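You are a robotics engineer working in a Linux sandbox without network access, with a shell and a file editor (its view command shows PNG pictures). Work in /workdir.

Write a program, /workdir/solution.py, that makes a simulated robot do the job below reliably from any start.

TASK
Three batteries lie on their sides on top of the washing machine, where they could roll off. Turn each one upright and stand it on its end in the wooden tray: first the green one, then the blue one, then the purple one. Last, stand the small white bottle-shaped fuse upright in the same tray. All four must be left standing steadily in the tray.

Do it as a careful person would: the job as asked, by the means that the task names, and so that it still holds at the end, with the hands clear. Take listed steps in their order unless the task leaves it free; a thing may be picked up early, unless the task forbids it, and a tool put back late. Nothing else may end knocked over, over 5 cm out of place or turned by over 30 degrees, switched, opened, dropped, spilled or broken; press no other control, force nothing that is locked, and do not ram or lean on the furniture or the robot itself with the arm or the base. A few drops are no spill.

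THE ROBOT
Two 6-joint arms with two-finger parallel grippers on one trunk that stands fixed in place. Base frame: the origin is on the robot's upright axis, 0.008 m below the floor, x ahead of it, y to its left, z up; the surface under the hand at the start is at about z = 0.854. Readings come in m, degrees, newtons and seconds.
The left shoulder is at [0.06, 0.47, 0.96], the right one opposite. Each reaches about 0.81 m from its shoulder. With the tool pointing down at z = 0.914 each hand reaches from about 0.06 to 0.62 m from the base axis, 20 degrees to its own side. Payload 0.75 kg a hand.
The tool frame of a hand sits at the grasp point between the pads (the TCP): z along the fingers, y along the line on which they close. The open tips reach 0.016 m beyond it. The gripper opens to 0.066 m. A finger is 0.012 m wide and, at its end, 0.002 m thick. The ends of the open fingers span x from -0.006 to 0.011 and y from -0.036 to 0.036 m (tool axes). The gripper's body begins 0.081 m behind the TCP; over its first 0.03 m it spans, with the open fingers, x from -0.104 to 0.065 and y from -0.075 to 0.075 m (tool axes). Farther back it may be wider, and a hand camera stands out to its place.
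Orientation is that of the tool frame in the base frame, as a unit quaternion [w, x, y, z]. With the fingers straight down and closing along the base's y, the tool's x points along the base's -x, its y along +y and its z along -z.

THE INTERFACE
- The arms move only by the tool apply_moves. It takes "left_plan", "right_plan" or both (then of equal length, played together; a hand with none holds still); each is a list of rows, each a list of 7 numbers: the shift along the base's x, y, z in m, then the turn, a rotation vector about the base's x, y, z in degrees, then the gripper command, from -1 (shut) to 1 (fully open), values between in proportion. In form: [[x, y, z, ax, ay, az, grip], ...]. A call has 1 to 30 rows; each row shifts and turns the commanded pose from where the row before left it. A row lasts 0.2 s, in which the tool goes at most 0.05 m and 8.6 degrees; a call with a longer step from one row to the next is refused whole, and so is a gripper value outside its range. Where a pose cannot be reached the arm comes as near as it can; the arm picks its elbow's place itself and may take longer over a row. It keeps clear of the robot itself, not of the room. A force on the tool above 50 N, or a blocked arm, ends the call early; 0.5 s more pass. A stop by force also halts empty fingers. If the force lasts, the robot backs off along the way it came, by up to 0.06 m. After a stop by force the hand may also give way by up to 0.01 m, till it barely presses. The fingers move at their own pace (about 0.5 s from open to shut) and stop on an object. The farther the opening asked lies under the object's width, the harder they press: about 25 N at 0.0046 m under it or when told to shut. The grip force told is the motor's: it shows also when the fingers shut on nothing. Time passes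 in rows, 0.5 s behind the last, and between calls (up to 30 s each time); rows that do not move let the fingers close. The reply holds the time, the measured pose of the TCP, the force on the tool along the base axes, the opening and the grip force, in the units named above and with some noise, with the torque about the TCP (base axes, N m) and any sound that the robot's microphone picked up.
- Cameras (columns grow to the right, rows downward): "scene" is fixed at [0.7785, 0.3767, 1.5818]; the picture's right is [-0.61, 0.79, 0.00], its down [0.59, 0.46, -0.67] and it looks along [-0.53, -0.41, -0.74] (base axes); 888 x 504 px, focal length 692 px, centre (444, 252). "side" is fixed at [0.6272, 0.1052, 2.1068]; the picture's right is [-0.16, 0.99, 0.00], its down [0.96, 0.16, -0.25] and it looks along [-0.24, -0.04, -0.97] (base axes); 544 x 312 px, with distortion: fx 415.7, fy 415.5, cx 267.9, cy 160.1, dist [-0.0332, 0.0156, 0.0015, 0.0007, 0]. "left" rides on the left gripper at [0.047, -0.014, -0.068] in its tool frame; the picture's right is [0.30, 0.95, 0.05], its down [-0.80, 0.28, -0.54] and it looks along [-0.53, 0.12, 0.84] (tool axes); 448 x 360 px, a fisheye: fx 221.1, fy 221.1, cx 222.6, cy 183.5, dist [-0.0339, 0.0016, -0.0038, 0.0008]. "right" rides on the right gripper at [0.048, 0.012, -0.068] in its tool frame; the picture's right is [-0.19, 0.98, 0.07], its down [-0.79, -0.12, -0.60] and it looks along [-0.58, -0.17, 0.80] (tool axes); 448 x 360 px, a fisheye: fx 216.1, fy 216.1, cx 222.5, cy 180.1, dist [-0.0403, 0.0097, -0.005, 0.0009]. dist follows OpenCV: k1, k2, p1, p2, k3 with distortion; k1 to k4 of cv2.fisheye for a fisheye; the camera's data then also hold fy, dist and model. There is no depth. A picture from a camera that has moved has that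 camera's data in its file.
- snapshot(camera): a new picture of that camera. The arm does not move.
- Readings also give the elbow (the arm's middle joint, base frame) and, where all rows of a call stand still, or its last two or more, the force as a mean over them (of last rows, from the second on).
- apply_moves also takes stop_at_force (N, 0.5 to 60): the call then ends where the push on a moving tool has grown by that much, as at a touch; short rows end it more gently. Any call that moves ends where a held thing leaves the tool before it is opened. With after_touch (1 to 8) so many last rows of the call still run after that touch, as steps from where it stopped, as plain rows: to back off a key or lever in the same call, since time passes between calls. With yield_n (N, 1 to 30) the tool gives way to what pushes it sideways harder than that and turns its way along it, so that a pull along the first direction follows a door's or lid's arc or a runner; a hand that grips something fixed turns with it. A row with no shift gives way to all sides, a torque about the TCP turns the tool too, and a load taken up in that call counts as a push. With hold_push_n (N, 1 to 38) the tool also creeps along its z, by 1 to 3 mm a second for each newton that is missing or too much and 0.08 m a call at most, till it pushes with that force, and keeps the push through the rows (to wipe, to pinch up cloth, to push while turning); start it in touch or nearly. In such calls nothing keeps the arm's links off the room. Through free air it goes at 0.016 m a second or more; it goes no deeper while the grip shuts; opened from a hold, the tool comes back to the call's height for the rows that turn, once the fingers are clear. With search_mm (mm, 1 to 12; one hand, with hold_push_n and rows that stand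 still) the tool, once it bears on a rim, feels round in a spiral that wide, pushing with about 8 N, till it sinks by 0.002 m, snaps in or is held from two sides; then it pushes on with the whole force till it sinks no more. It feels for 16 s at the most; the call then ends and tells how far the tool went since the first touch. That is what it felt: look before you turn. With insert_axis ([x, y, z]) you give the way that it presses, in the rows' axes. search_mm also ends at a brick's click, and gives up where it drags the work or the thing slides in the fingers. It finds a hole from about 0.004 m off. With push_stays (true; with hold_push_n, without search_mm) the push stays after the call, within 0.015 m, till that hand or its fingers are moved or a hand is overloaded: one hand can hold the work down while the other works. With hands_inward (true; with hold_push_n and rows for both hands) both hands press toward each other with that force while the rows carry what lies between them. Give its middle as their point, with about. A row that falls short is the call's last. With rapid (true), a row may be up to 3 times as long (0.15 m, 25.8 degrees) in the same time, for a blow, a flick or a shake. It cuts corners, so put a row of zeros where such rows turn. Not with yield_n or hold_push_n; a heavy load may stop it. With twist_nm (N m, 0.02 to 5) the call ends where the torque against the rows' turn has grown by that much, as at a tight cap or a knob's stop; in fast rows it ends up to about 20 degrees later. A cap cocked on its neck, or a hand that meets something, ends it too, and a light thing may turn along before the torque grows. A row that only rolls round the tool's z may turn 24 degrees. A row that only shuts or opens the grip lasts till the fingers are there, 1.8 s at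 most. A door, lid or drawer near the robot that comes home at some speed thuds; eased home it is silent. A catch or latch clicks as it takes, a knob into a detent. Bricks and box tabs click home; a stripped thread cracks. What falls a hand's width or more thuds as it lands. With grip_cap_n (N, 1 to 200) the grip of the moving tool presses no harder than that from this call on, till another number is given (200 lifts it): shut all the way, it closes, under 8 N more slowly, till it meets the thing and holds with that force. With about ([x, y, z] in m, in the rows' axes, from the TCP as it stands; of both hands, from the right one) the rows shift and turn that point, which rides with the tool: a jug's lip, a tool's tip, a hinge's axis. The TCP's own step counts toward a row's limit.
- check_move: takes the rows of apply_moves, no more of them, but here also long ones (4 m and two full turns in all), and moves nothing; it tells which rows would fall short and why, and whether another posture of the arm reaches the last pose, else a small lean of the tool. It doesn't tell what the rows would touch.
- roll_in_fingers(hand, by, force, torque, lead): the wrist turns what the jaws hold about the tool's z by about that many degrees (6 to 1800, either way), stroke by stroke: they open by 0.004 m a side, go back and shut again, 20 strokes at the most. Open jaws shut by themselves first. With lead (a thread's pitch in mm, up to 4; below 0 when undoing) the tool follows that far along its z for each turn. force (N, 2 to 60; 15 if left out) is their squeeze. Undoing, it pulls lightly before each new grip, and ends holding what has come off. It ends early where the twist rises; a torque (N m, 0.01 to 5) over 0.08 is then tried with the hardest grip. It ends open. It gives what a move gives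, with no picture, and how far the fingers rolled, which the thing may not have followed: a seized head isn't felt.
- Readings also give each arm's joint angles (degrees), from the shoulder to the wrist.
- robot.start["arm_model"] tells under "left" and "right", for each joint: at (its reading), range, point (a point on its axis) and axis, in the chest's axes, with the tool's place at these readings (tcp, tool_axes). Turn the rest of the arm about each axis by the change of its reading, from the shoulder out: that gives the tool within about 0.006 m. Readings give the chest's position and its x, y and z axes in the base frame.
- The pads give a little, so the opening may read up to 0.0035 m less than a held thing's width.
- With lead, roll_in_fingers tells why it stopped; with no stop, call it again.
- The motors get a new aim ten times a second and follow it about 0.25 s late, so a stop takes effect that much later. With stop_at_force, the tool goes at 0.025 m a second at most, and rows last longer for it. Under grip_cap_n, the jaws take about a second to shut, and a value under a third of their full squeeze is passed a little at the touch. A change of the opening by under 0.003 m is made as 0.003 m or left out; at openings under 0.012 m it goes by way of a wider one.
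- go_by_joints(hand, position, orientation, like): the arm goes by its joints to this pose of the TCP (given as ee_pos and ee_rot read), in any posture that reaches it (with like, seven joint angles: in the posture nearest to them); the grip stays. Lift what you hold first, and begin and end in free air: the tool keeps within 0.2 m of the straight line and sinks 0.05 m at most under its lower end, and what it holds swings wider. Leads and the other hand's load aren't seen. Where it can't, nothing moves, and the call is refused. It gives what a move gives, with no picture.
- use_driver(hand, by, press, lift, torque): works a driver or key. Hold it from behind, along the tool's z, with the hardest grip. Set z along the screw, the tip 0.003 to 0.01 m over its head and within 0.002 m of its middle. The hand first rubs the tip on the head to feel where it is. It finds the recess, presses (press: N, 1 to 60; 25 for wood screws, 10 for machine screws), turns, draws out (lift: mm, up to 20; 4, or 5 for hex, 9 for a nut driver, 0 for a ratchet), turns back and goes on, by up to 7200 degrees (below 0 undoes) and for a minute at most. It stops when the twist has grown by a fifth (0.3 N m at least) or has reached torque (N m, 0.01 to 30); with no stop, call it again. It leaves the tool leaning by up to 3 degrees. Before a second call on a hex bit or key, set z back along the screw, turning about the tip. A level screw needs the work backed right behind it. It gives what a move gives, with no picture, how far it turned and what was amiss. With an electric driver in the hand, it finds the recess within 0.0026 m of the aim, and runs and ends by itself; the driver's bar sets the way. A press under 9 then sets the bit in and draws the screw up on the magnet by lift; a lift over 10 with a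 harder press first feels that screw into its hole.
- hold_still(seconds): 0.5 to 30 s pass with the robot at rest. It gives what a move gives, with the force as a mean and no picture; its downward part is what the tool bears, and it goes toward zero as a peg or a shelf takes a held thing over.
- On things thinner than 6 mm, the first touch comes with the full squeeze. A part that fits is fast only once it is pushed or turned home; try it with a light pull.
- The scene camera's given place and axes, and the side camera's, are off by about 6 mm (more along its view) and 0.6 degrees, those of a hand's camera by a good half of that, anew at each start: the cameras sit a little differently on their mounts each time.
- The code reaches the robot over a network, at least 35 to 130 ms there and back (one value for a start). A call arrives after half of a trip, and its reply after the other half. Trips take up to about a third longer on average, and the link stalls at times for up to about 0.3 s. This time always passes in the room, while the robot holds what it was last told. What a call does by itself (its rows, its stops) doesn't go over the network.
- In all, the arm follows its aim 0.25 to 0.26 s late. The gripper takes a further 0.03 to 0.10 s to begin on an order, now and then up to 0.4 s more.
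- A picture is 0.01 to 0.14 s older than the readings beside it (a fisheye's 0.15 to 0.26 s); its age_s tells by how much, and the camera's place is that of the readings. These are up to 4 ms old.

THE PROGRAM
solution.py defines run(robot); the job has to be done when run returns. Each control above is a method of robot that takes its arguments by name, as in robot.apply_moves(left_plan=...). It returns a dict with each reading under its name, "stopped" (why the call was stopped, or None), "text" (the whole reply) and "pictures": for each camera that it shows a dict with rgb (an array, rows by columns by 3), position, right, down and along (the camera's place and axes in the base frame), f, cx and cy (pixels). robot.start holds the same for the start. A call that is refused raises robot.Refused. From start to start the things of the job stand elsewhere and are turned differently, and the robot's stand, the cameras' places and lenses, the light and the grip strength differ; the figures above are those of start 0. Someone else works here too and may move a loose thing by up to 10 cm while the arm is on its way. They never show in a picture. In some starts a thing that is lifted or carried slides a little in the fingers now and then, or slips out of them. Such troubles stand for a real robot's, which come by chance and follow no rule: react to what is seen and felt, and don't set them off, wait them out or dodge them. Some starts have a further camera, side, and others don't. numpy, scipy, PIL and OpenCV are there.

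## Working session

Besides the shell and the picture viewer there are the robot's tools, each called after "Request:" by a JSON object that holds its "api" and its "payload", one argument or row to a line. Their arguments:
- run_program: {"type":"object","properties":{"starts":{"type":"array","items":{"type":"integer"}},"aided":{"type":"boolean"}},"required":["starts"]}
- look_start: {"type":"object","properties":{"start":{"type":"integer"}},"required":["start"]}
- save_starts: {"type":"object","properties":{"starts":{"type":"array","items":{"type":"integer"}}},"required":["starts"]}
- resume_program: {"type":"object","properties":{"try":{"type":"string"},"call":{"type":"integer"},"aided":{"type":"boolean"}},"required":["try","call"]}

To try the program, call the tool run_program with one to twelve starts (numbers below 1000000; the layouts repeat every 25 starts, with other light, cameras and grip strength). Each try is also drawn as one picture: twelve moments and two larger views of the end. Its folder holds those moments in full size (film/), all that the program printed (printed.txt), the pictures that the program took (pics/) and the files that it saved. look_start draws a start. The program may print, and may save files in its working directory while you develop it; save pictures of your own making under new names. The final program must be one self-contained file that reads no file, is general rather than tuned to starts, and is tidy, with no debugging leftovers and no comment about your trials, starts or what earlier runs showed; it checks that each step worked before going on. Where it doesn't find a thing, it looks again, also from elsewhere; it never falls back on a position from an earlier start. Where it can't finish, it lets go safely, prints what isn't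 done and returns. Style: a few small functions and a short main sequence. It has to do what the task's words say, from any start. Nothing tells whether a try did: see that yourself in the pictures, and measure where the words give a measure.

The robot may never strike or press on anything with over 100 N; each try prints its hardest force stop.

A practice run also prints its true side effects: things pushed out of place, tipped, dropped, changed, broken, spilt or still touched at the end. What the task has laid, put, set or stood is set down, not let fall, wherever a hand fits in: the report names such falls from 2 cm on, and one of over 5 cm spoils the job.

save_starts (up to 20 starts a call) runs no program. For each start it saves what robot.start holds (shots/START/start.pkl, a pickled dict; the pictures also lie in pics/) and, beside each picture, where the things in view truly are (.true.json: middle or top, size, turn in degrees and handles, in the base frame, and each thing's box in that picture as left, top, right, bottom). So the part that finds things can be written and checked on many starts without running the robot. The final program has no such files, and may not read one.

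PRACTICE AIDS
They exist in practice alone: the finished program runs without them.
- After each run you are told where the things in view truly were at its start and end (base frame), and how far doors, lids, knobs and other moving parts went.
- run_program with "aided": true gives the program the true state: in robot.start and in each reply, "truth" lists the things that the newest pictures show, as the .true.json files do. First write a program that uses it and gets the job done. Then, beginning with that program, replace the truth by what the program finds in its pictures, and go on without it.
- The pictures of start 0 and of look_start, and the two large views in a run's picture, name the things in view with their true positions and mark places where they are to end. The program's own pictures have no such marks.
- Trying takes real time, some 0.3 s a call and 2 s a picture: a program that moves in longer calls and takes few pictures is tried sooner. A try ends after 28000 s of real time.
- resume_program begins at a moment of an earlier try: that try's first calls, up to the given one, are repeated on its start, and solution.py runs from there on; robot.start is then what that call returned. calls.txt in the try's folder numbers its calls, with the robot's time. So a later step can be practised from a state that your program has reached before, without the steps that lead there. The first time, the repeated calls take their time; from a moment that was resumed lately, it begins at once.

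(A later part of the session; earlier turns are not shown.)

```bash
cd /workdir && cat src/1_base.py src/2_view.py
```

```text
"""Stand three batteries and a bottle fuse upright in the wooden tray.

A lying thing is gripped with the hand leaning over its head, so that a quarter turn of the hand
brings it upright. Where no arm can grip it like that, it is first laid down in a better place.
The errors of joints and cameras are estimated on the way, from outlines in the pictures.

Lengths are in mm, angles in degrees, and poses are 4x4 matrices.
"""
from collections import namedtuple
from contextlib import suppress
from functools import cache
from itertools import product

import cv2
import numpy as np
from numpy.linalg import inv, norm
from scipy import ndimage
from scipy.interpolate import interp1d
from scipy.spatial.distance import cdist
from scipy.spatial.transform import Rotation

CELLS = ("green", "blue", "purple")
ORDER = (*CELLS, "fuse")
HUES = {"green": (68, 165), "blue": (192, 245), "purple": (252, 332), "tray": (15, 55)}
WORK_AREA = np.array([[250, -450], [880, 450]])
NOMINAL_TOP = 850
TRAY_HALF, TRAY_RIM, TRAY_FLOOR = np.array([95, 65]), 24.5, 3.7
SLOTS = np.array(list(product((-60, 0, 60), (-30, 30), [0])))

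SIDE = {"left": -1, "right": 1}
UPPER_ARM, FOREARM, HAND, UPPER_ARM_BEND = 305.9, 300, 199.7, 11.3
JOINT_RANGE = np.array([[-60, -60, 36, -165, 13, -168], [150, 64, 150, 165, 120, 168]])
WRIST_STOP, WRIST_REACH = 124, 600
FRICTION_BAND = np.array([0.1, 1.05, 0.25, 0.1, 0.15, 0.05])
SAG = 0.04
FULL_GAP, EMPTY_GAP, FINGER_ROOM = 66, 5, 13
LOOKOUTS = ((490, -140, -35), (570, -45, 45), (450, 0, 10), (600, 45, 45), (510, 140, -35))
PARKING = ((280, 300, 50), (290, 230, 30), (300, 340, 20))
WORTH_A_DETOUR, MOST_STEPS, MOST_RETRIES = 15, 36, 5
GRIP_POINT, PALM = np.array([1, 0, 11]), np.array([0, 0, -80])

JOINT_ERROR = np.array([1.5, 1, 1.5, 4, 2.5, 3])
JOINT_PLAY = np.array([0.06, 0.08, 0.1, 0.25, 0.25, 0.25])
MOUNT_ERROR = np.array([6, 6, 9, 0.6, 0.6, 0.6])
FREE_ON_TOP = np.array([4, 4, 0.05, 0.05, 0.05, 5])
FREE_IN_HAND = np.array([2, 0.4, 2, 1, 5, 1])
SLID_IN_HAND = np.array([8, 0.6, 8, 1, 20, 1])
FAIR_FIT, GOOD_FIT, CLOSE_FIT = 0.55, 0.8, 0.92


class Setback(Exception):
    """A step did not work out."""


# Geometry

def unit(v):
    return v / (norm(v, axis=-1, keepdims=True) + 1e-12)


def pose(shift=(0, 0, 0), turn=(0, 0, 0)):
    matrix = np.eye(4)
    matrix[:3, :3] = cv2.Rodrigues(np.radians(turn))[0]
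    matrix[:3, 3] = shift
    return matrix


def apply(matrix, points):
    return points @ matrix[:3, :3].T + matrix[:3, 3]


def nudged(matrix, shift=(0, 0, 0), turn=(0, 0, 0)):
    """The pose shifted, and turned about its own origin, in its parent's axes."""
    return pose(matrix[:3, 3] + shift, turn) @ pose(-matrix[:3, 3]) @ matrix


def raised(matrix, height):
    return pose((0, 0, height)) @ matrix


def difference(start, end):
    """The shift and turn that nudge start onto end."""
    turn = Rotation.from_matrix(end[:3, :3] @ start[:3, :3].T).as_rotvec(degrees=True)
    return end[:3, 3] - start[:3, 3], turn


def angle(x, y):
    return np.degrees(np.arctan2(y, x))


def grid(*axes):
    return np.stack(np.meshgrid(*axes, indexing="ij"), axis=-1).astype(float)


def is_upright(place):
    return place[2, 2] > 0.9


def hand_pose(point, heading, tilt):
    """Tool pose that grips at point, the fingers tilted from straight down toward heading."""
    return pose(point, (0, 0, heading)) @ pose(turn=(0, 180 - tilt, 0)) @ pose(-GRIP_POINT)


def shoulder(hand):
    return np.array([60, -470 * SIDE[hand], 960])


def wrist_offset(hand, tool):
    return tool[:3, 3] - HAND * tool[:3, 2] - shoulder(hand)


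def sag(hand, tool):
    """How far the tool hangs below its command."""
    return SAG * norm(tool[:2, 3] - shoulder(hand)[:2])


def within_reach(hand, tool):
    """The pose, drawn in at the same height where its command would overstretch the arm."""
    wrist = wrist_offset(hand, raised(tool, sag(hand, tool)))
    excess = norm(wrist[:2]) - np.sqrt(max(WRIST_REACH ** 2 - wrist[2] ** 2, HAND ** 2))
    return nudged(tool, -max(excess, 0) * unit(wrist * [1, 1, 0]))


def forward(hand, q):
    side = SIDE[hand]
    arm = pose(shoulder(hand), (0, 0, side * q[0])) @ pose(turn=(0, q[1] + UPPER_ARM_BEND, 0))
    arm = arm @ pose((0, 0, UPPER_ARM), (0, q[2] - 90 - UPPER_ARM_BEND, 0))
    arm = arm @ pose((FOREARM, 0, 0), (side * q[3], 0, 0)) @ pose(turn=(0, q[4] + 90, 0))
    return arm @ pose((0, 0, HAND), (0, 0, side * q[5]))


def inverse(hand, tool):
    """Joint angles for a tool pose; beyond its reach the arm comes out straight."""
    wrist = wrist_offset(hand, tool)
    cosine = (wrist @ wrist - UPPER_ARM ** 2 - FOREARM ** 2) / (2 * UPPER_ARM * FOREARM)
    bend = np.arccos(min(cosine, 1))
    waist = angle(*wrist[:2])
    rise = angle(norm(wrist[:2]), wrist[2])
    rise += angle(UPPER_ARM + FOREARM * np.cos(bend), FOREARM * np.sin(bend))
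    rest = pose(turn=(0, rise - np.degrees(bend), 0)) @ pose(turn=(0, 0, -waist)) @ tool
    return np.array([
        SIDE[hand] * waist, 90 - rise - UPPER_ARM_BEND, np.degrees(bend) + UPPER_ARM_BEND,
        SIDE[hand] * angle(-rest[2, 2], rest[1, 2]), angle(rest[0, 2], norm(rest[1:3, 2])),
        SIDE[hand] * angle(-rest[0, 0], rest[0, 1])])


# Shapes. A thing's z runs from its foot to its head; a battery's hull is its coloured sleeve.

Shape = namedtuple("Shape", "hull radius foot head grip")
RING = 32


def turned_body(*profile):
    turn = np.linspace(0, 2 * np.pi, RING, endpoint=False)
    return np.array([[r * np.cos(t), r * np.sin(t), z] for z, r in profile for t in turn])


def tray_hull():
    corners = turned_body((0, 6.5), (TRAY_RIM, 7))
    corners[:, :2] += np.where(corners[:, :2] < 0, -1, 1) * (TRAY_HALF - 7)
    return corners


def seen_over_rim(eye, points):
    """Which points of a camera's frame no wall of the tray hides; eye is in the tray's frame."""
    points, origin = apply(eye, points), eye[:3, 3]
    share = (TRAY_RIM + 3 - points[:, 2:]) / (origin[2] - points[:, 2:])
    ends = np.array([points, points + (origin - points) * share.clip(0)])
    return np.equal(*np.all(abs(ends[..., :2]) < TRAY_HALF - 4, axis=2))


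def finger(gap, side, lengths):
    """Corners of a finger's cross sections at these distances from its tip, in the tool frame."""
    return np.array([[x, side * (gap / 2 + y), 16.8 - length] for length in lengths
                     for x in (-2.6 - 0.351 * length, 7.45 + 0.192 * length)
                     for y in (0.2 + 0.095 * length, 1.2 + 0.464 * length)])


def balls(centres, radius):
    return np.c_[centres, np.full(len(centres), radius)]


def moved(matrix, body):
    return np.c_[apply(matrix, body[:, :3]), body[:, 3]]


def lowest(body):
    return np.min(body[:, 2] - body[:, 3])


def clearance(body, obstacles):
    """The least distance between two sets of balls; the obstacles reach down to the top."""
    above = (body[:, 2:3] - obstacles[:, 2]).clip(0)
    return np.min(np.hypot(cdist(body[:, :2], obstacles[:, :2]), above) - body[:, 3:] - obstacles[:, 3])


def safe_level(body, obstacles, margin):
    """The height at which a body's lowest point must be for it to pass over the obstacles."""
    reach = (body[:, 3:] + obstacles[:, 3] + margin) ** 2 - cdist(body[:, :2], obstacles[:, :2]) ** 2
    lifts = obstacles[:, 2] + np.sqrt(reach.clip(0)) - body[:, 2:3]
    return lowest(body) + np.max(lifts, where=reach > 0, initial=-1000)


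@cache
def gripper(gap):
    """Balls (x, y, z, radius) that cover the fingers, the cameras, the rail and the wrist."""
    fingers = [finger(gap, side, (0, 5, 11, 18, 26, 35, 45, 57, 70)) for side in (-1, 1)]
    return np.r_[balls(np.concatenate(fingers), 0), HOUSING, HOUSING * [1, -1, 1, 1]]


HOUSING = np.array([[-100, 11, -103, 13], [-104, 11, -114, 14], [-78, 11, -92, 14], [-50, 0, -115, 28],
                    [0, 55, -98, 26], [0, 20, -98, 28], [54, 14, -79, 18], [0, 0, -145, 42],
                    [0, 0, -200, 48]])
CELL = Shape(turned_body((-19, 6.7), (-18.4, 7.15), (19, 7.15)), 7.15, -19, 30.3, 14)
CAP = turned_body((17, 8), (31, 8))
FUSE = Shape(turned_body((-15, 9.6), (-12, 11), (13, 11), (26.5, 4)), 11, -15, 27, 7)
SHAPES = {"tray": Shape(tray_hull(), 65, 0, TRAY_RIM, 0), "fuse": FUSE,
          **dict.fromkeys(CELLS, CELL)}


# Pictures

def sample(image, pixels, outside=0):
    flat = pixels.reshape(-1, pixels.shape[-2], 2).astype(np.float32)
    values = cv2.remap(image, flat, None, cv2.INTER_LINEAR, borderValue=outside)
    return values.reshape(pixels.shape[:-1] + image.shape[2:])


def morph(mask, operation, size):
    kernel = cv2.getStructuringElement(cv2.MORPH_ELLIPSE, (size, size))
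    return cv2.morphologyEx(mask.astype(np.uint8), operation, kernel).astype(np.float32)


class View:
    """A picture with its lens, and maps of how much each pixel looks like each thing."""

    def __init__(self, camera, picture):
        self.camera, self.focal = camera, picture["f"]
        self.fisheye = picture.get("model") == "fisheye"
        self.distortion = np.array(picture.get("dist", [0] * 5), float)
        self.lens = np.array([[self.focal, 0, picture["cx"] - 0.5],
                              [0, picture.get("fy", self.focal), picture["cy"] - 0.5], [0, 0, 1]])
        rgb = cv2.GaussianBlur(picture["rgb"].astype(np.float32), (0, 0), 0.6) + 1
        paleness = rgb.min(axis=2)
        self.rgb = rgb / np.median(rgb[paleness >= np.percentile(paleness, 80)], axis=0)
        hue, saturation, value = cv2.split(cv2.cvtColor(self.rgb, cv2.COLOR_RGB2HSV))
        vivid = (saturation > 0.28) & (saturation * value > 0.09)
        self.shade = np.log(self.rgb.mean(axis=2))
        self.hidden = morph((value < 0.27) & ~vivid, cv2.MORPH_OPEN, 5)
        self.like = {name: morph(vivid & (low < hue) & (hue < high), cv2.MORPH_CLOSE, 5)
                     for name, (low, high) in HUES.items()}
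        self.like["finger"] = np.float32(value < 0.35)
        self.like["vivid"] = morph(vivid, cv2.MORPH_DILATE, 5)
        self.like["plain"] = np.float32((value > 0.3) & ~vivid)
        self.like["fuse"] = self.creaminess()

    def creaminess(self):
        """Pale pixels that are yellower than the top around them, or that lie amid wood."""
        plain = morph(self.like["plain"], cv2.MORPH_ERODE, 5)

        def around(image, weight, size):
            return (cv2.GaussianBlur(image * weight, (0, 0), size)
                    / (cv2.GaussianBlur(weight, (0, 0), size) + 1e-6))

        yellow = around(np.log(self.rgb[..., 0] / self.rgb[..., 2]), plain, 1)
        usual = plain * (abs(yellow - around(yellow, plain, 25)) < 0.03)
        cream = np.clip((yellow - around(yellow, usual, 20) - 0.01) / 0.05, 0, 1) * plain
        amid_wood = morph(self.like["tray"], cv2.MORPH_CLOSE, 31) * self.like["plain"]
        return np.maximum(cream, amid_wood)

    def busyness(self):
        """Pixels that have a colour or lie among edges, unlike those of the bare top."""
        edges = np.hypot(*np.gradient(self.shade)) > 0.035
        return np.maximum(self.like["vivid"], morph(edges, cv2.MORPH_CLOSE, 15))

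    def pixels(self, points):
        """Where points of the camera's frame appear."""
        off_axis = norm(points[..., :2], axis=-1, keepdims=True)
        radius = np.minimum(np.arctan2(off_axis, points[..., 2:]), 1.5)
        terms = self.distortion[::-1] if self.fisheye else self.distortion[[4, 1, 0]]
        radius = radius if self.fisheye else np.tan(radius)
        flat = unit(points[..., :2]) * radius * np.polyval([*terms, 1], radius ** 2)
        return flat * np.diag(self.lens)[:2] + self.lens[:2, 2]

    def rays(self, pixels):
        undistort = cv2.fisheye.undistortPoints if self.fisheye else cv2.undistortPoints
        flat = undistort(pixels[:, None].astype(float), self.lens, self.distortion)[:, 0]
        return unit(np.c_[flat, np.ones(len(flat))])

    def shows(self, pixels):
        return sample(self.hidden, pixels, outside=1) < 0.1

    def paint(self, image, hull, value, border):
        corners = self.pixels(self.outline(None, hull)[0] @ hull).astype(np.int32)
        cv2.fillPoly(image, [corners], value)
        cv2.polylines(image, [corners], True, value, border)

    def outline(self, name, hull):
        """Weights that mix a hull's corners into points on its outline, and the normals there."""
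        axis = unit(hull[-RING:].mean(axis=0) - hull[:RING].mean(axis=0))
        depth = -axis if name == "tray" else unit(hull.mean(axis=0))
        across = unit(np.cross(depth, [0.31, 0.77, 0.56]))
        flat = np.c_[hull @ across, hull @ np.cross(depth, across)] / (hull @ depth)[:, None]
        loop = cv2.convexHull(np.float32(flat), returnPoints=False)[:, 0]
        loop = np.r_[loop, loop[0]]
        run = np.r_[0, np.cumsum(norm(np.diff(hull[loop], axis=0), axis=1))]
        stops = np.linspace(0, run[-1], 160 if name == "tray" else 48, endpoint=False)
        share, edge = np.modf(np.interp(stops, run, np.arange(len(loop))))
        ends = np.array([loop[edge.astype(int)], loop[edge.astype(int) + 1]])
        along = hull[ends[1]] - hull[ends[0]]
        if name in CELLS and hull[-1] @ axis < 0:
            # Seen from its head, a sleeve ends at the near half of its rim: the cap hides the rest.
            rim = ends.min(axis=0) >= len(hull) - RING
            ends[:, rim] = len(hull) - RING + (ends[:, rim] + RING // 2) % RING
        first, second = np.eye(len(hull))[ends]
        mix = first + share[:, None] * (second - first)
        tangent = unit(self.pixels(mix @ hull + 0.1 * unit(along)) - self.pixels(mix @ hull))
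        return mix, np.c_[tangent[:, 1], -tangent[:, 0]]

    def edges(self, name, pixels, normals, reach):
        """How far out along each normal the thing's edge lies; NaN where there is none in reach."""
        steps = np.arange(-reach.max() - 6, reach.max() + 6, 0.5)
        lines = pixels[:, None] + steps[:, None] * normals[:, None]
        contrast = norm(np.gradient(sample(self.rgb, lines), axis=1), axis=2)
        like = sample(self.like[name], lines)
        drop = ndimage.correlate1d(like, np.sign(np.arange(7, -8, -1)) / 7, axis=1)
        if name == "fuse":
            pale_inside = np.roll(sample(self.like["plain"], lines), 5, axis=1)
            drop = pale_inside * (0.3 * drop + contrast / (contrast + 0.008))
        remoteness = abs(steps) / reach[:, None]
        rows = np.arange(len(pixels))
        rough = np.argmax(np.where(remoteness <= 1, drop - 0.2 * remoteness, -1), axis=1)
        sharp = np.argmax(contrast * (abs(steps - steps[rough, None]) <= 1.5), axis=1)
        weight = (contrast - contrast[rows, sharp, None] / 2).clip(1e-9)
        offset = np.average(np.broadcast_to(steps, weight.shape), axis=1,
                            weights=weight * (abs(steps - steps[sharp, None]) <= 1.5))
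        found = (drop[rows, rough] > 0.55) & self.shows(lines[rows, sharp + 7])
        return np.where(found, offset, np.nan)

    def match(self, name, hull, shifts):
        """How well the picture shows the thing, from 0 to about 1, at each shift of its hull."""
        mix, normals = self.outline(name, hull)
        centre = hull.mean(axis=0)
        scale = self.focal / norm(centre)
        moves = (self.pixels(centre + shifts) - self.pixels(centre))[:, None]
        pixels = self.pixels(mix @ hull) + moves
        margin = normals * max(1.5, scale * (12 if name == "tray" else 3.5))
        drop = sample(self.like[name], pixels - margin) - sample(self.like[name], pixels + margin)
        if name == "fuse":
            tip = self.pixels(hull[-RING:].mean(axis=0)) + moves
            halo = np.median(sample(self.shade, tip + 1.8 * margin), axis=1, keepdims=True)
            step = sample(self.rgb, pixels - normals) - sample(self.rgb, pixels + normals)
            drop = 0.7 * drop + drop.mean(axis=1, keepdims=True).clip(0, 0.3) * (
                np.tanh(norm(step, axis=2) / 0.15) + np.tanh((halo - sample(self.shade, tip)) * 4))
        return np.mean(drop * self.shows(pixels - margin), axis=1).clip(0)

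    def cap_ridge(self, centre, axis):
        """Whether a pale thing stands out from its shadow at the axis' end of a sleeve."""
        across = unit(np.cross(centre, axis))
        sides = np.array([6.8 * np.cross(across, axis), 8.2 * across, -8.2 * across])
        pixels = self.pixels(centre + sides[:, None] + np.outer([22, 23.5, 25], axis))
        ridge, *flanks = sample(self.shade, pixels).mean(axis=1)
        pale = sample(self.like["plain"], pixels[0]).mean() > 0.6
        return self.shows(pixels).all() * (np.tanh((ridge - min(flanks) - 0.09) / 0.15) if pale else -0.5)

    def cap_sign(self, centre, axis):
        """How much speaks for a sleeve's cap being at the axis' end rather than at the other."""
        beyond = grid(np.arange(26, 33), np.arange(-6, 7)) @ [axis, unit(np.cross(centre, axis))]
        patches = self.pixels(np.array([centre + beyond, centre - beyond]))
        contrast = np.hypot(*np.gradient(self.shade)) * self.like["plain"]
        head, foot = np.log(0.01 + sample(contrast, patches)).mean(axis=(1, 2))
        edges = self.shows(patches).all() * np.tanh(2 * (head - foot))
        ridge = self.cap_ridge(centre, axis) - self.cap_ridge(centre, -axis)
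        side_on = 1 - (axis @ unit(centre)) ** 2
        DEBUG('ends', locals())
        return min(self.focal / norm(centre), 1) * side_on * (0.4 * ridge + 0.5 * side_on * edges)


class Belief:
    """Jointly Gaussian corrections, kept in named blocks."""

    def __init__(self):
        self.mean, self.cov, self.blocks = np.zeros(0), np.zeros((0, 0)), {}

    def __getitem__(self, key):
        return self.mean[self.blocks[key]]

    def fade(self, key, spread, keep=0):
        """Draw a block toward zero with this spread, keeping a share of what is known of it."""
        if key not in self.blocks:
            self.blocks[key] = len(self.mean) + np.arange(len(spread))
            self.mean = np.pad(self.mean, (0, len(spread)))
            self.cov = np.pad(self.cov, (0, len(spread)))
        index = self.blocks[key]
        self.mean[index] *= keep
        self.cov[index] *= keep
        self.cov[:, index] *= keep
        self.cov[index, index] += (1 - keep ** 2) * np.square(spread)

    def slopes(self, function, index):
        base, columns = function(), []
        for i in index:
            self.mean[i] += 0.01
            columns.append((function() - base) / 0.01)
            self.mean[i] -= 0.01
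        return np.array(columns).T

    def fit(self, view, name, hull, keys, exposed=lambda points: True, share=FAIR_FIT):
        """Pull hull() onto the picture's edges. Keep the result if that share of the outline fits.

        Returns whether it did, or None where too little of the outline is in view.
        """
        keys = [*keys, (view.camera, "bloom")]
        index = np.concatenate([self.blocks[key] for key in dict.fromkeys(keys)])
        before, cov = self.mean.copy(), self.cov[np.ix_(index, index)]
        for shrink in (1, 0.6, 0.3, 0.12, 0.04, 0):
            mix, normals = view.outline(name, hull())
            points = mix @ hull()

            def predicted():
                return view.pixels(mix @ hull()) + normals * (self[keys[-1]] - 0.3) * (name != "finger")

            slopes = self.slopes(lambda: np.sum(predicted() * normals, axis=1), index)
            noise = np.hypot(0.7, 0.3 * view.focal / norm(points, axis=1))
            doubt = shrink * np.sqrt(np.sum(slopes @ cov * slopes, axis=1)).clip(0, 18)
            offset = view.edges(name, predicted(), normals, np.minimum(3 * (noise + doubt), 60))
            found = np.isfinite(offset) & exposed(points)
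            miss = np.nan_to_num(offset)
            wanted = miss + slopes @ (self.mean - before)[index]
            for _ in range(4):
                weight = found / (1 + (miss / (noise + doubt)) ** 2) / (2 * noise + doubt / 2) ** 2
                firmness = inv(cov) + slopes.T * weight @ slopes
                change = np.linalg.solve(firmness, slopes.T * weight @ wanted)
                miss = wanted - slopes @ change
            self.mean[index] = before[index] + change
        both_sides = view.shows(predicted() + np.multiply.outer([4, -4], normals)).all(axis=0)
        shown = found | both_sides & exposed(points)
        good = found & (abs(miss) < 2 * noise)
        self.mean = before
        DEBUG('fit', locals())
        if shown.sum() < 14:
            return None
        if good.sum() < share * shown.sum():
            return False
        gain = self.cov[:, index] @ inv(cov)
        self.mean += gain @ change
        self.cov += gain @ (inv(firmness) - cov) @ gain.T
        return True
```

```bash
cd /workdir && cat src/3_world.py src/4_plan.py
```

```text
class World:
    """Where the hands, the cameras and the things are believed to be."""

    def __init__(self, start):
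        self.belief, self.reading = Belief(), start
        self.mounts, self.places, self.holder, self.head_signs = {}, {}, {}, {}
        self.clutter, self.bare_spots, self.snags = np.zeros((0, 4)), [], []
        self.belief.fade("top", [10])
        for name in SHAPES:
            self.belief.fade((name, "size"), [1])
        for hand in SIDE:
            self.belief.fade((hand, "offset"), JOINT_ERROR)
            self.belief.fade((hand, "play"), JOINT_PLAY)
        for camera, picture in start["pictures"].items():
            axes = Rotation.from_matrix(np.c_[picture["right"], picture["down"], picture["along"]])
            mount = pose(1000 * np.array(picture["position"]), axes.as_rotvec(degrees=True))
            self.mounts[camera] = inv(self.read_tool(camera)) @ mount if camera in SIDE else mount
            self.belief.fade((camera, "mount"), MOUNT_ERROR * (0.55 if camera in SIDE else 1))
            self.belief.fade((camera, "bloom"), [0.25])

    @property
    def top(self):
        return NOMINAL_TOP + self.belief["top"][0]

    def gap(self, hand):
        return 1000 * self.reading[f"{hand}_finger_gap"]

    def joints(self, hand):
        return np.delete(self.reading[f"{hand}_joint angles"], 2)

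    def joint_errors(self, hand):
        return self.belief[hand, "offset"] + self.belief[hand, "play"]

    def read_tool(self, hand):
        turn = Rotation.from_quat(np.roll(self.reading[f"{hand}_ee_rot"], -1))
        return pose(1000 * np.array(self.reading[f"{hand}_ee_pos"]), turn.as_rotvec(degrees=True))

    def tool(self, hand):
        q = self.joints(hand)
        error = inv(forward(hand, q)) @ forward(hand, q + self.joint_errors(hand))
        return self.read_tool(hand) @ error

    def eye(self, camera):
        mount = self.mounts[camera] @ pose(*self.belief[camera, "mount"].reshape(2, 3))
        return self.tool(camera) @ mount if camera in SIDE else mount

    def support(self, name):
        return self.tool(self.holder[name]) if name in self.holder else pose((0, 0, self.top))

    def place(self, name):
        return self.support(name) @ nudged(self.places[name], *self.belief[name].reshape(2, 3))

    def shape(self, name):
        scale = 1 + self.belief[name, "size"][0] / 100
        return Shape(*(np.multiply(part, scale) for part in SHAPES[name]))

    def load(self, hand):
        return next((name for name, holder in self.holder.items() if holder == hand), None)

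    def in_tray(self, xy, margin=0):
        local = apply(inv(self.place("tray")), np.array([*xy, self.top]))
        return bool(np.all(abs(local[:2]) < TRAY_HALF + margin))

    def is_done(self, name):
        if name not in self.places or name in self.holder:
            return False
        return is_upright(self.place(name)) and self.in_tray(self.place(name)[:2, 3], -10)

    def resting(self, name, xy, heading, upright):
        """The pose of a thing that stands or lies at xy."""
        shape = self.shape(name)
        ground = self.top + TRAY_FLOOR * (name != "tray" and self.in_tray(xy))
        height = -shape.foot if upright else shape.radius
        return pose((*xy, ground + height), (0, 0, heading)) @ pose(turn=(0, 0 if upright else 90, 0))

    def body(self, name):
        """Balls that cover a thing, or the tray's rim, in its own frame."""
        shape = self.shape(name)
        if name == "tray":
            corners = (TRAY_HALF - 4) * [[1, 1], [1, -1], [-1, -1], [-1, 1]]
            rim = np.linspace(corners, np.roll(corners, 1, axis=0), 24).reshape(-1, 2)
            return balls(np.insert(rim, 2, TRAY_RIM - 3, axis=1), 4)
        heights = np.linspace(shape.foot + shape.radius, shape.head - shape.radius, 5)
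        return balls(np.outer(heights, [0, 0, 1]), shape.radius)

    def obstacles(self, hand, name):
        """Balls over all that a hand must keep off while it handles the named thing."""
        bodies = [moved(self.tool(other), gripper(FULL_GAP))
                  for other in SIDE if hand and other != hand]
        for other in self.places.keys() - {name}:
            may_topple = other != "tray" and is_upright(self.place(other))
            bodies.append(moved(self.place(other), self.body(other)) + [0, 0, 0, 5 * may_topple])
        return np.concatenate([self.clutter, *bodies])

    def take_reading(self, hand, reading):
        before, self.reading = self.joints(hand), reading
        keep = np.exp(-norm(self.joints(hand) - before) / 60)
        self.belief.fade((hand, "play"), JOINT_PLAY, keep)

    def put(self, name, place, hand=None):
        """Start over with a rough pose for a thing, at rest or in a hand."""
        self.holder.pop(name, None)
        if hand:
            self.holder[name] = hand
        self.places[name] = inv(self.support(name)) @ place
        self.belief.fade(name, FREE_IN_HAND if hand else FREE_ON_TOP)

    def view(self, camera, picture):
        """Take in a picture. The fingers in it tell how a hand's camera sits on its bracket."""
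        view = View(camera, picture)
        self.belief.fade((camera, "bloom"), [0.25], keep=0.7)
        if camera in SIDE:
            def hull(side, length):
                corners = finger(self.gap(camera), side, (0, length))
                return apply(inv(self.eye(camera)) @ self.tool(camera), corners)

            for side in (-1, 1) if self.gap(camera) > FULL_GAP - 1 else ():
                self.belief.fit(view, "finger", lambda: hull(side, 37), [(camera, "mount")])
            for side in (-1, 1):
                view.paint(view.hidden, hull(side, 70), 1, 3)
        return view

    def track(self, view, name, share=FAIR_FIT):
        """Refine a thing's pose, and with it the camera's and the arm's, by its outline."""
        def hull():
            return apply(inv(self.eye(view.camera)) @ self.place(name), self.shape(name).hull)

        def exposed(points):
            eye = inv(self.place("tray")) @ self.eye(view.camera)
            return name == "tray" or seen_over_rim(eye, points)

        hands = [hand for hand in SIDE if hand in (view.camera, self.holder.get(name))]
        keys = ["top", name, (name, "size"), (view.camera, "mount"), *product(hands, ("offset", "play"))]
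        fits = self.belief.fit(view, name, hull, keys, exposed, share)
        if fits and name in CELLS and name not in self.holder and not is_upright(self.place(name)):
            self.weigh_ends(view, name)
        return fits

    def confirm(self, view, name):
        """Track a thing in a hand's view; failing that, grant the arm more play and try again."""
        fits = self.track(view, name)
        if fits is False:
            self.belief.fade((view.camera, "play"), 4 * JOINT_PLAY)
            return self.track(view, name)
        return fits

    def track_load(self, view, name):
        """Track a held thing. Unless it fits closely, try whether it has slid a long way."""
        trials = (FREE_IN_HAND, CLOSE_FIT), (SLID_IN_HAND, GOOD_FIT), (FREE_IN_HAND, FAIR_FIT)
        for _ in range(5):
            before = self.place(name)
            self.put(name, before, self.holder[name])
            for spread, share in trials:
                self.belief.fade(name, spread)
                if self.track(view, name, share) is not False:
                    break
            if norm(difference(before, self.place(name))) < 2:
                break

    def weigh_ends(self, view, name):
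        """Collect signs of which end a lying battery's cap is on."""
        axis, centre = (inv(self.eye(view.camera)) @ self.place(name))[:3, 2:].T
        self.head_signs[name] += view.cap_sign(centre, axis)
        if self.head_signs[name] < -0.1:
            self.swap_ends(name)

    def swap_ends(self, name):
        self.head_signs[name] = abs(self.head_signs[name])
        self.places[name] = self.places[name] @ pose(turn=(180, 0, 0))

    def guesses(self, view, name):
        """Poses that might explain the patches of a thing's colour in a picture."""
        shape, eye = SHAPES[name], self.eye(view.camera)
        area = np.prod(np.sort(np.ptp(shape.hull, axis=0))[1:])
        patches = np.uint8(view.like[name] > 0.5)
        for contour in cv2.findContours(patches, cv2.RETR_LIST, cv2.CHAIN_APPROX_NONE)[0]:
            rays = view.rays(contour[:, 0]) @ eye[:3, :3].T
            if len(rays) < 8 or rays[:, 2].max() > -0.05:
                continue
            for upright in (True,) if name == "tray" else (True, False):
                height = np.ptp(shape.hull[:, 2]) / 2 if upright else shape.radius
                distances = (self.top + height - eye[2, 3]) / rays[:, 2:]
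                xy, sides, heading = cv2.minAreaRect(np.float32(eye[:2, 3] + distances * rays[:, :2]))
                seen = (cv2.contourArea(contour) + len(rays) / 2) * (distances.mean() / view.focal) ** 2
                if 0.2 < seen / area < 2.5 and np.all((WORK_AREA[0] < xy) & (xy < WORK_AREA[1])):
                    heading += 90 * (sides[1] > sides[0])
                    for flip in (0, 180) if name == "fuse" and not upright else (0,):
                        yield self.resting(name, xy, heading + flip, upright)

    def likelihood(self, name, guess):
        """A weight for a guess: things seldom tip over, go far, or get across the tray's rim."""
        weight = 1 if is_upright(guess) != (name in CELLS) else 0.85
        if name in self.places and name != "tray":
            old, new = self.place(name)[:2, 3], guess[:2, 3]
            weight *= 0.75 ** sum([norm(new - old) > 130, self.in_tray(old) != self.in_tray(new)])
        return weight

    def search(self, views, name):
        """The pose that the pictures agree on best, or None. The thing's last pose wins a near tie."""
        steps = np.arange(-12, 13, 2)
        shifts = grid(steps, steps, [0]).reshape(-1, 3)
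        eyes = [inv(self.eye(view.camera)) for view in views]
        for cell in self.places.keys() & CELLS if name == "fuse" else ():
            for view, eye in zip(views, eyes):
                view.paint(view.like["fuse"], apply(eye @ self.place(cell), CAP), 0, 2)
        guesses = [(guess, self.likelihood(name, guess))
                   for view in views for guess in self.guesses(view, name)]
        if name in self.places:
            guesses.append((self.place(name), 1.6 if name in CELLS and self.is_done(name) else 1.1))
        best, best_score = None, 0.4 + 0.1 * len(views)
        for guess, weight in guesses:
            scores = weight * sum(
                view.match(name, apply(eye @ guess, SHAPES[name].hull), shifts @ eye[:3, :3].T)
                for view, eye in zip(views, eyes))
            DEBUG('guess', locals())
            if scores.max() > best_score:
                best, best_score = nudged(guess, shifts[scores.argmax()]), scores.max()
        return best

    def find(self, views, name):
        """Search for a thing anywhere in the pictures and refine its pose. Tells if it was found."""
        found = self.search(views, name)
        if found is None:
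            return False
        last = self.place(name) if name in self.places else found
        contents = [other for other in ORDER if name == "tray" and self.is_done(other)]
        if name not in self.places or norm(difference(last, found)) > 12:
            self.head_signs[name] = 0
        self.put(name, found)
        if not any([self.track(view, name) for view in views]):
            self.put(name, last)
            return False
        for other in contents:
            self.put(other, self.place(name) @ inv(last) @ self.place(other))
        return True

    def find_all(self, views, names):
        """Find these things, the tray first. Return those that are still missing."""
        if "tray" in names and not self.find(views, "tray"):
            return names
        return [name for name in names if name != "tray" and not self.find(views, name)]

    def seems_moved(self, views, name):
        found = self.search(views, name)
        return found is not None and 20 < norm(found[:2, 3] - self.place(name)[:2, 3]) < 130

    def map_surroundings(self, views):
        """Find the space that other things on the top take up, and bare spots round the tray."""
        space = grid(*(np.arange(*ends, 12) for ends in WORK_AREA.T), self.top + np.arange(0, 280, 25))
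        busy = calm = 0
        for view in views:
            to_camera, foreign = inv(self.eye(view.camera)), view.busyness()
            for name in self.places:
                view.paint(foreign, apply(to_camera @ self.place(name), self.shape(name).hull), 0, 11)
            pixels = view.pixels(apply(to_camera, space))
            busy += view.shows(pixels) & (sample(foreign, pixels) > 0.5)
            calm += view.shows(pixels) & (sample(foreign, pixels) < 0.5)
        bare = morph((calm[..., 0] > 1) & (busy[..., 0] == 0), cv2.MORPH_CLOSE, 5)
        behind_bare_top = cv2.blur(np.float32(calm > busy)[..., 0], (5, 1)).cumsum(axis=0) > 15
        filled = (busy > 1) & (calm == 0) & behind_bare_top[..., None]
        grounded = filled[..., :4].any(axis=2, keepdims=True)
        filled &= grounded & (np.cumsum(filled - 0.5, axis=2) >= 0)
        summits = filled[..., 1:] & (np.cumsum(filled[..., :0:-1], axis=2)[..., ::-1] == 1)
        self.clutter = balls(space[:, :, 1:][summits], 25)
        spots = space[::3, ::3, 0, :2][morph(bare, cv2.MORPH_ERODE, 7)[::3, ::3] > 0]
        self.bare_spots = [xy for xy in spots if self.in_tray(xy, 115) and not self.in_tray(xy, 35)]
        DEBUG('map', locals())


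# Planning. A hold is the pose of the tool in the frame of the thing.

Move = namedtuple("Move", "hand source hold opening")


def is_endwise(hold):
    return abs(hold[2, 1]) > 0.7


def width_held(shape, hold):
    return shape.head - shape.foot if is_endwise(hold) else 2 * shape.radius


class Planner:
    """Finds the safest way to bring one thing into the tray, if need be by way of bare spots."""

    def __init__(self, world, name):
        self.world, self.name, self.shape = world, name, world.shape(name)
        self.obstacles = {hand: world.obstacles(hand, name) for hand in SIDE}

    def room(self, hand, hold, place):
        fingers = gripper(round(width_held(self.shape, hold) + FINGER_ROOM))
        return clearance(moved(place @ hold, fingers), self.obstacles[hand])

    def cost(self, hand, hold, place):
        """The cost of holding the thing like that at this pose; infinite where it can't be done."""
        tool = place @ hold
        q = inverse(hand, tool) - self.world.joint_errors(hand)
        slack = np.minimum(q - JOINT_RANGE[0], JOINT_RANGE[1] - q)
        if slack.min() < 0 or lowest(moved(tool, HOUSING)) < self.world.top + 8:
            return np.inf
        room = self.room(hand, hold, place)
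        tightness = 60 / (room + 3) if room > 0 else 20 - 20 * room if room > -7 else np.inf
        snags = sum(norm(apply(tool, PALM) - snag) < 50 for snag in self.world.snags)
        return np.sum(10 / (slack + 2)) + tightness + 4 * is_endwise(hold) + 12 * snags

    def table(self, options, places):
        return np.array([[self.cost(*option, place) for place in places] for option in options])

    def holds(self, upright):
        if upright:
            return [hand_pose((0, 0, self.shape.grip), 0, tilt) for tilt in (0, 15, 30, 38, 45)]
        options = [*product([self.shape.grip], [0], (-36, -39, -42)),
                   *product((-7, 5, self.shape.grip + 1), (0, 180), (-30, -15, 0, 15, 33)),
                   *product([5.7], (90, 270), (-30, -15, 0, 15, 33))]
        return [pose(turn=(0, -90, 0)) @ hand_pose((grip, 0, 0), heading, tilt)
                for grip, heading, tilt in options]

    def targets(self, spots, upright, step):
        """Resting poses at these spots, and the cost of leaving the thing at each."""
        places = [self.world.resting(self.name, xy, heading, upright)
                  for xy in spots for heading in range(0, 360, step)]
        body, others = self.world.body(self.name), self.world.obstacles(None, self.name)
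        rooms = [clearance(moved(place, body), others) for place in places]
        return places, np.array([40 / room if room > 12 else np.inf for room in rooms])

    def slots(self):
        """Standing poses in the tray. The far ones come first, to leave the way to the others open."""
        tray = self.world.place("tray")
        places, costs = self.targets(apply(tray, SLOTS)[:, :2], True, 10)
        waiting = sum(not self.world.is_done(name) for name in ORDER) - 1
        return places, costs + [waiting * (tray[0, 3] - place[0, 3]) / 100 for place in places]

    def best_move(self, options, first, upright):
        """The index of the best (hand, hold), given the cost of taking each, and where to go with it."""
        places, rest = self.slots()
        onward = direct = self.table(options, places) + rest
        if np.min(first + direct.min(axis=1)) > WORTH_A_DETOUR:
            spots, rest = self.targets(self.world.bare_spots, upright, 30)
            places, via = places + spots, self.table(options, spots)
            for _ in range(2):
                later = np.min(via + onward.min(axis=1, keepdims=True), axis=0)
                onward = np.c_[direct, via + rest + later]
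        total = first + onward.min(axis=1)
        DEBUG('plan', locals())
        if np.isinf(total.min()):
            raise Setback(f"{self.name}: no hand can bring it to the tray")
        return total.argmin(), places[onward[total.argmin()].argmin()]

    def plan(self):
        """How to pick the thing up. In a tight place the fingers open less, or come in aslant."""
        place = self.world.place(self.name)
        upright = is_upright(place)
        turns, risks = (range(0, 360, 10), 0) if upright else ((0, -15, 15), (0, 30, 30))
        sources = [place @ pose(turn=(0, 0, turn)) for turn in turns]
        options = list(product(SIDE, self.holds(upright)))
        first = self.table(options, sources) + risks
        best, target = self.best_move(options, first.min(axis=1), upright)
        DEBUG('target', locals())
        (hand, hold), source = options[best], sources[first[best].argmin()]
        spare = FINGER_ROOM + np.clip(self.room(hand, hold, source) - 2, -7, 0)
        return Move(hand, source, hold, width_held(self.shape, hold) + spare)

    def new_target(self, upright):
        """Where to go with the thing as it now sits in a hand; a bare spot gets it upright or not."""
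        hand = self.world.holder[self.name]
        hold = inv(self.world.place(self.name)) @ self.world.tool(hand)
        later = list(product(SIDE, self.holds(upright)))
        return self.best_move([(hand, hold), *later], [0] + [np.inf] * len(later), upright)[1]
```

```bash
cd /workdir && cat src/5_arm.py src/6_job.py
```

```text
class Arm:
    """Brings one hand to true poses, in spite of its joints' errors and friction."""

    def __init__(self, robot, world, hand):
        self.robot, self.world, self.hand = robot, world, hand
        self.lead, self.shortfall, self.opening = np.zeros(6), np.zeros(6), FULL_GAP
        self.parking = PARKING[0]

    @property
    def tool(self):
        return self.world.tool(self.hand)

    def body(self, tool):
        """Balls that cover the gripper and its load at this pose."""
        world, load = self.world, self.world.load(self.hand)
        parts = [moved(inv(self.tool) @ world.place(load), world.body(load))] if load else []
        return moved(tool, np.concatenate([gripper(round(world.gap(self.hand))), *parts]))

    def play(self, steps):
        """Take these steps and come to rest."""
        steps = np.r_[steps, np.zeros((2, 6))] / [1000, 1000, 1000, 1, 1, 1]
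        rows = np.insert(steps, 6, 2 * self.opening / FULL_GAP - 1, axis=1).tolist()
        for first in range(0, len(rows), 30):
            try:
                reply = self.robot.apply_moves(**{f"{self.hand}_plan": rows[first:first + 30]})
            except self.robot.Refused as refusal:
                raise Setback(f"a move was refused: {refusal}") from refusal
            self.world.take_reading(self.hand, reply)
            if reply["stopped"] or "out of reach" in reply["text"]:
                self.shortfall *= 0
                raise Setback(f"{self.hand} arm: {reply['stopped'] or 'out of reach'}")

    def open_to(self, gap):
        self.opening = min(gap, FULL_GAP)
        self.play(np.zeros((1, 6)))

    def steps(self, joints):
        """The tool's steps between these joint angles. It is aimed higher the farther it reaches."""
        poses = [forward(self.hand, q) for q in joints]
        poses = [raised(tool, sag(self.hand, tool)) for tool in poses]
        return np.array([np.r_[difference(*pair)] for pair in zip(poses, poses[1:])])

    def follow(self, path, stride):
        """Move through these poses, and return by how much the last one is missed.

        Each joint's command leads by what its friction holds back.
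        """
        errors = self.world.joint_errors(self.hand)
        path = [within_reach(self.hand, tool) for tool in path]
        joints = np.array([inverse(self.hand, tool) - errors for tool in (self.tool, *path)])
        joints[1:, 4] = joints[1:, 4].clip(max=WRIST_STOP)
        commands = [joints[0] + self.lead]
        for before, after in zip(joints, joints[1:]):
            self.lead = np.clip(self.lead + 10 * (after - before), -FRICTION_BAND, FRICTION_BAND)
            commands += [before + self.lead, after + self.lead]
        rows = np.max(norm(self.steps(commands).reshape(-1, 2, 3), axis=2) / [stride, 7], axis=1)
        clock = np.cumsum([0, *(rows + 1e-6)])
        ticks = np.linspace(0, clock[-1], int(clock[-1]) + 2)
        self.play(self.steps(interp1d(clock, commands, axis=0)(ticks)))
        DEBUG('follow', locals())
        miss = np.r_[difference(self.tool, path[-1])]
        self.shortfall += miss
        return norm(miss)

    def ease_off(self):
        """Take back most of what the command has run ahead of a hand that was held up."""
        shortfall, self.shortfall = self.shortfall, np.zeros(6)
        if 6 < norm(shortfall) < 80:
            self.play([-shortfall / 5] * 4)

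    def snag(self, doing):
        """Note where the hand has met something unforeseen, so that it is sent another way."""
        self.world.snags.append(apply(self.tool, PALM))
        return Setback(f"the {self.hand} hand was held up while {doing}")

    def settle(self, target, tries=3):
        for _ in range(tries):
            miss = self.follow([target], 8)
            if miss < 1.2:
                break
        if miss > 8:
            raise self.snag("closing in")

    def touch_down(self, target):
        """Lower the load until it bears on something. Return how far above the target that is."""
        lag = 0
        for step in range(5):
            aim = raised(self.tool if step else target, -2.5)
            self.follow([aim], 2.5)
            lag += self.tool[2, 3] - aim[2, 3]
            height = self.tool[2, 3] - target[2, 3]
            if lag > np.clip(2 + 2 * height, 2, 14):
                break
        self.ease_off()
        return height

    def rise_to(self, level):
        self.ease_off()
        for _ in range(2):
            lift = self.world.top + level - lowest(self.body(self.tool))
            if lift > 8:
                self.follow([raised(self.tool, part) for part in np.linspace(0, lift, 5)[1:]], 10)
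                self.shortfall *= 0

    def travel(self, target):
        """Go by the joints, with hand and load just high enough to pass over everything."""
        self.rise_to(25)
        obstacles = self.world.obstacles(self.hand, self.world.load(self.hand))
        joints = np.linspace(inverse(self.hand, self.tool), inverse(self.hand, target), 30)
        path = [forward(self.hand, q) for q in joints]
        bodies = [self.body(tool) for tool in path]
        levels = np.array([lowest(body) for body in bodies])
        ramp = np.linspace(levels[0], levels[-1], len(path)).clip(self.world.top + 25)
        needed = ndimage.maximum_filter1d([safe_level(body, obstacles, 18) for body in bodies], 5)
        DEBUG('travel', locals())
        if self.follow([*map(raised, path, np.maximum(ramp, needed) - levels), target], 25) > 25:
            raise self.snag("on its way")
        self.shortfall *= 0

    def park(self):
        side, (ahead, outward, heading) = SIDE[self.hand], self.parking
        target = hand_pose((ahead, -outward * side, 1020), heading * side, 36)
        if norm(difference(self.tool, target)) > 40:
            self.rise_to(70)
            self.travel(target)
        if self.opening < FULL_GAP:
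            self.open_to(FULL_GAP)


class Job:
    """The steps of the work. Each raises Setback where it finds that it hasn't worked."""

    def __init__(self, robot):
        self.robot, self.world = robot, World(robot.start)
        self.arms = {hand: Arm(robot, self.world, hand) for hand in SIDE}
        self.fixed_cameras = [camera for camera in robot.start["pictures"] if camera not in SIDE]
        self.calibrated, self.source, self.rechecked = False, None, set()

    def snapshot(self, camera):
        picture = self.robot.snapshot(camera=camera)["pictures"][camera]
        DEBUG('snapshot', locals())
        return self.world.view(camera, picture)

    def look_around(self, hand):
        """Take a hand toward the middle of the top, and yield its views in several postures."""
        world = self.world
        middle = world.place("tray")[:2, 3] if "tray" in world.places else WORK_AREA.mean(axis=0)
        toward = unit(middle - shoulder(hand)[:2])
        for reach, turn, tilt in LOOKOUTS:
            point = (*(shoulder(hand)[:2] + reach * toward), world.top + 95)
            self.arms[hand].travel(hand_pose(point, angle(*toward) + turn, tilt))
            yield self.snapshot(hand)

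    def calibrate(self):
        """Learn each arm's joint errors from how the things look in several postures."""
        for hand, arm in self.arms.items():
            for view in self.look_around(hand):
                for name in ("tray", *CELLS):
                    if name in self.world.places:
                        self.world.track(view, name)
            arm.park()
        self.calibrated = True

    def survey(self):
        """With the empty hands out of the way, find everything; if need be, from closer by.

        Returns what can't be found.
        """
        world, free = self.world, [hand for hand in SIDE if not self.world.load(hand)]
        for hand in free:
            self.arms[hand].park()
        views = [self.snapshot(camera) for camera in (*self.fixed_cameras, *SIDE)]
        missing = world.find_all(views, [name for name in ("tray", *ORDER) if name not in world.holder])
        DEBUG('survey', locals())
        if "tray" not in missing and not world.holder:
            world.map_surroundings(views)
        for hand in SIDE:
            if missing and not world.holder:
                for view in self.look_around(hand):
                    if not (missing := world.find_all([view], missing)):
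                        break
                self.arms[hand].park()
        return missing

    def check_others(self, name, view):
        """Before a hand goes down, see that nothing else has been moved since the last survey."""
        views = [view, *map(self.snapshot, self.fixed_cameras)]
        for other in self.world.places.keys() - self.rechecked - {name}:
            if self.world.seems_moved(views, other):
                self.rechecked.add(other)
                raise Setback(f"{other}: seems to have been moved")

    def aim(self, name, move, view):
        """The tool pose that grips a thing, going by a view from just above it."""
        if not self.world.confirm(view, name):
            raise Setback(f"{name}: isn't where it was seen before")
        shift, turn = difference(move.source, self.world.place(name))
        turn *= [0, 0, not is_upright(move.source)]
        if norm([shift, turn]) > 12:
            raise Setback(f"{name}: doesn't lie as it seemed to")
        return nudged(move.source, shift, turn) @ move.hold

    def pick(self, name, move):
        world, arm = self.world, self.arms[move.hand]
        width = width_held(world.shape(name), move.hold)
        body = moved(move.source, world.body(name))
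        clear = np.max(body[:, 2] + body[:, 3]) + 10 - apply(move.source @ move.hold, GRIP_POINT)[2]
        arm.travel(raised(move.source @ move.hold, clear + 35))
        view = self.snapshot(move.hand)
        self.check_others(name, view)
        grasp = self.aim(name, move, view)
        arm.open_to(move.opening)
        arm.settle(raised(grasp, clear))
        arm.settle(self.aim(name, move, self.snapshot(move.hand)), tries=2)
        arm.open_to(0)
        DEBUG('gripped', locals())
        if not width - 5 < world.gap(move.hand) < width + 2:
            raise Setback(f"{name}: the fingers missed it")
        self.source = world.place(name)
        place = inv(arm.tool) @ self.source
        off_centre = moved(place, world.body(name))[:, 1].mean()
        world.put(name, arm.tool @ nudged(place, (0, -off_centre, 0)), move.hand)

    def check_load(self, hand):
        """Measure how the thing sits in the fingers now. Return the view."""
        world, name, view = self.world, self.world.load(hand), self.snapshot(hand)
        if world.gap(hand) < EMPTY_GAP:
            raise Setback(f"{name}: has slipped out")
        before = moved(world.place(name), world.body(name))
        world.track_load(view, name)
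        DEBUG('load', locals())
        if norm(moved(world.place(name), world.body(name)) - before, axis=1).max() > 7:
            raise Setback(f"{name}: has slid in the fingers")
        return view

    def set_down(self, name, target):
        """Take the held thing to a resting pose, in the tray or beside it, and leave it there."""
        world, hand = self.world, self.world.holder[name]
        arm, by_tray = self.arms[hand], inv(world.place("tray")) @ target
        into_tray = world.in_tray(target[:2, 3])

        def over_target(height):
            return raised(world.place("tray") @ by_tray @ inv(world.place(name)) @ arm.tool, height)

        def look():
            view = self.check_load(hand)
            if world.confirm(view, "tray") is False and into_tray:
                raise Setback("tray: isn't where it was seen before")
            return view

        arm.travel(over_target(58 if into_tray else 38))
        self.check_others(name, look())
        arm.settle(over_target(14))
        look()
        early = arm.touch_down(over_target(0))
        DEBUG('down', locals())
        if early > 9:
            if name in CELLS and is_upright(target):
                world.swap_ends(name)
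            raise arm.snag(f"setting down {name}")
        self.release(hand)
        self.rechecked.clear()

    def release(self, hand):
        world, name = self.world, self.world.load(hand)
        if name:
            place = world.place(name)
            world.put(name, world.resting(name, place[:2, 3], angle(*place[:2, 2]), is_upright(place)))
        self.arms[hand].open_to(world.gap(hand) + FINGER_ROOM)

    def recover(self):
        """After a setback, open a hand that has lost or missed its thing, and lift a loaded one."""
        for hand, arm in self.arms.items():
            if self.world.load(hand) and self.world.gap(hand) > EMPTY_GAP:
                arm.rise_to(35)
            elif arm.opening == 0:
                self.release(hand)

    def advance(self, attempt):
        """Look, from elsewhere after repeated setbacks, and do the next step. Tells if all is done."""
        world = self.world
        for arm in self.arms.values():
            arm.parking = PARKING[attempt // 2 % len(PARKING)]
        self.recover()
        missing = self.survey()
        if not self.calibrated and "tray" not in missing:
            self.calibrate()
            missing = self.survey()
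        waiting = [name for name in (*world.holder, *ORDER) if not world.is_done(name)]
        if set(missing) & {"tray", *(waiting[:1] or ORDER)}:
            raise Setback(f"{', '.join(missing)}: not to be seen")
        for name in waiting[:1]:
            if name not in world.holder:
                move = Planner(world, name).plan()
                DEBUG('move', locals())
                self.pick(name, move)
            self.check_load(world.holder[name])
            self.set_down(name, Planner(world, name).new_target(is_upright(self.source)))
        return not waiting

    def give_up(self):
        """Put what is held back, or else straight down, and take the hands away."""
        for hand, arm in self.arms.items():
            with suppress(Setback):
                if self.world.load(hand):
                    self.set_down(self.world.load(hand), self.source)
            with suppress(Setback):
                if self.world.load(hand):
                    height = lowest(arm.body(arm.tool)) - self.world.top - TRAY_FLOOR
                    arm.touch_down(raised(arm.tool, -height))
            with suppress(Setback):
                self.release(hand)
                arm.park()


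def run(robot):
    job, setbacks = Job(robot), []
    for _ in range(MOST_STEPS):
        try:
            if job.advance(attempt=len(setbacks)):
                return
            setbacks.clear()
        except Setback as setback:
            print("Setback -", setback)
            setbacks.append(str(setback))
            if setbacks.count(str(setback)) > MOST_RETRIES:
                break
    job.give_up()
    left = [name for name in ORDER if not job.world.is_done(name)]
    print("Not done:", ", ".join(left) or "the last check")
```

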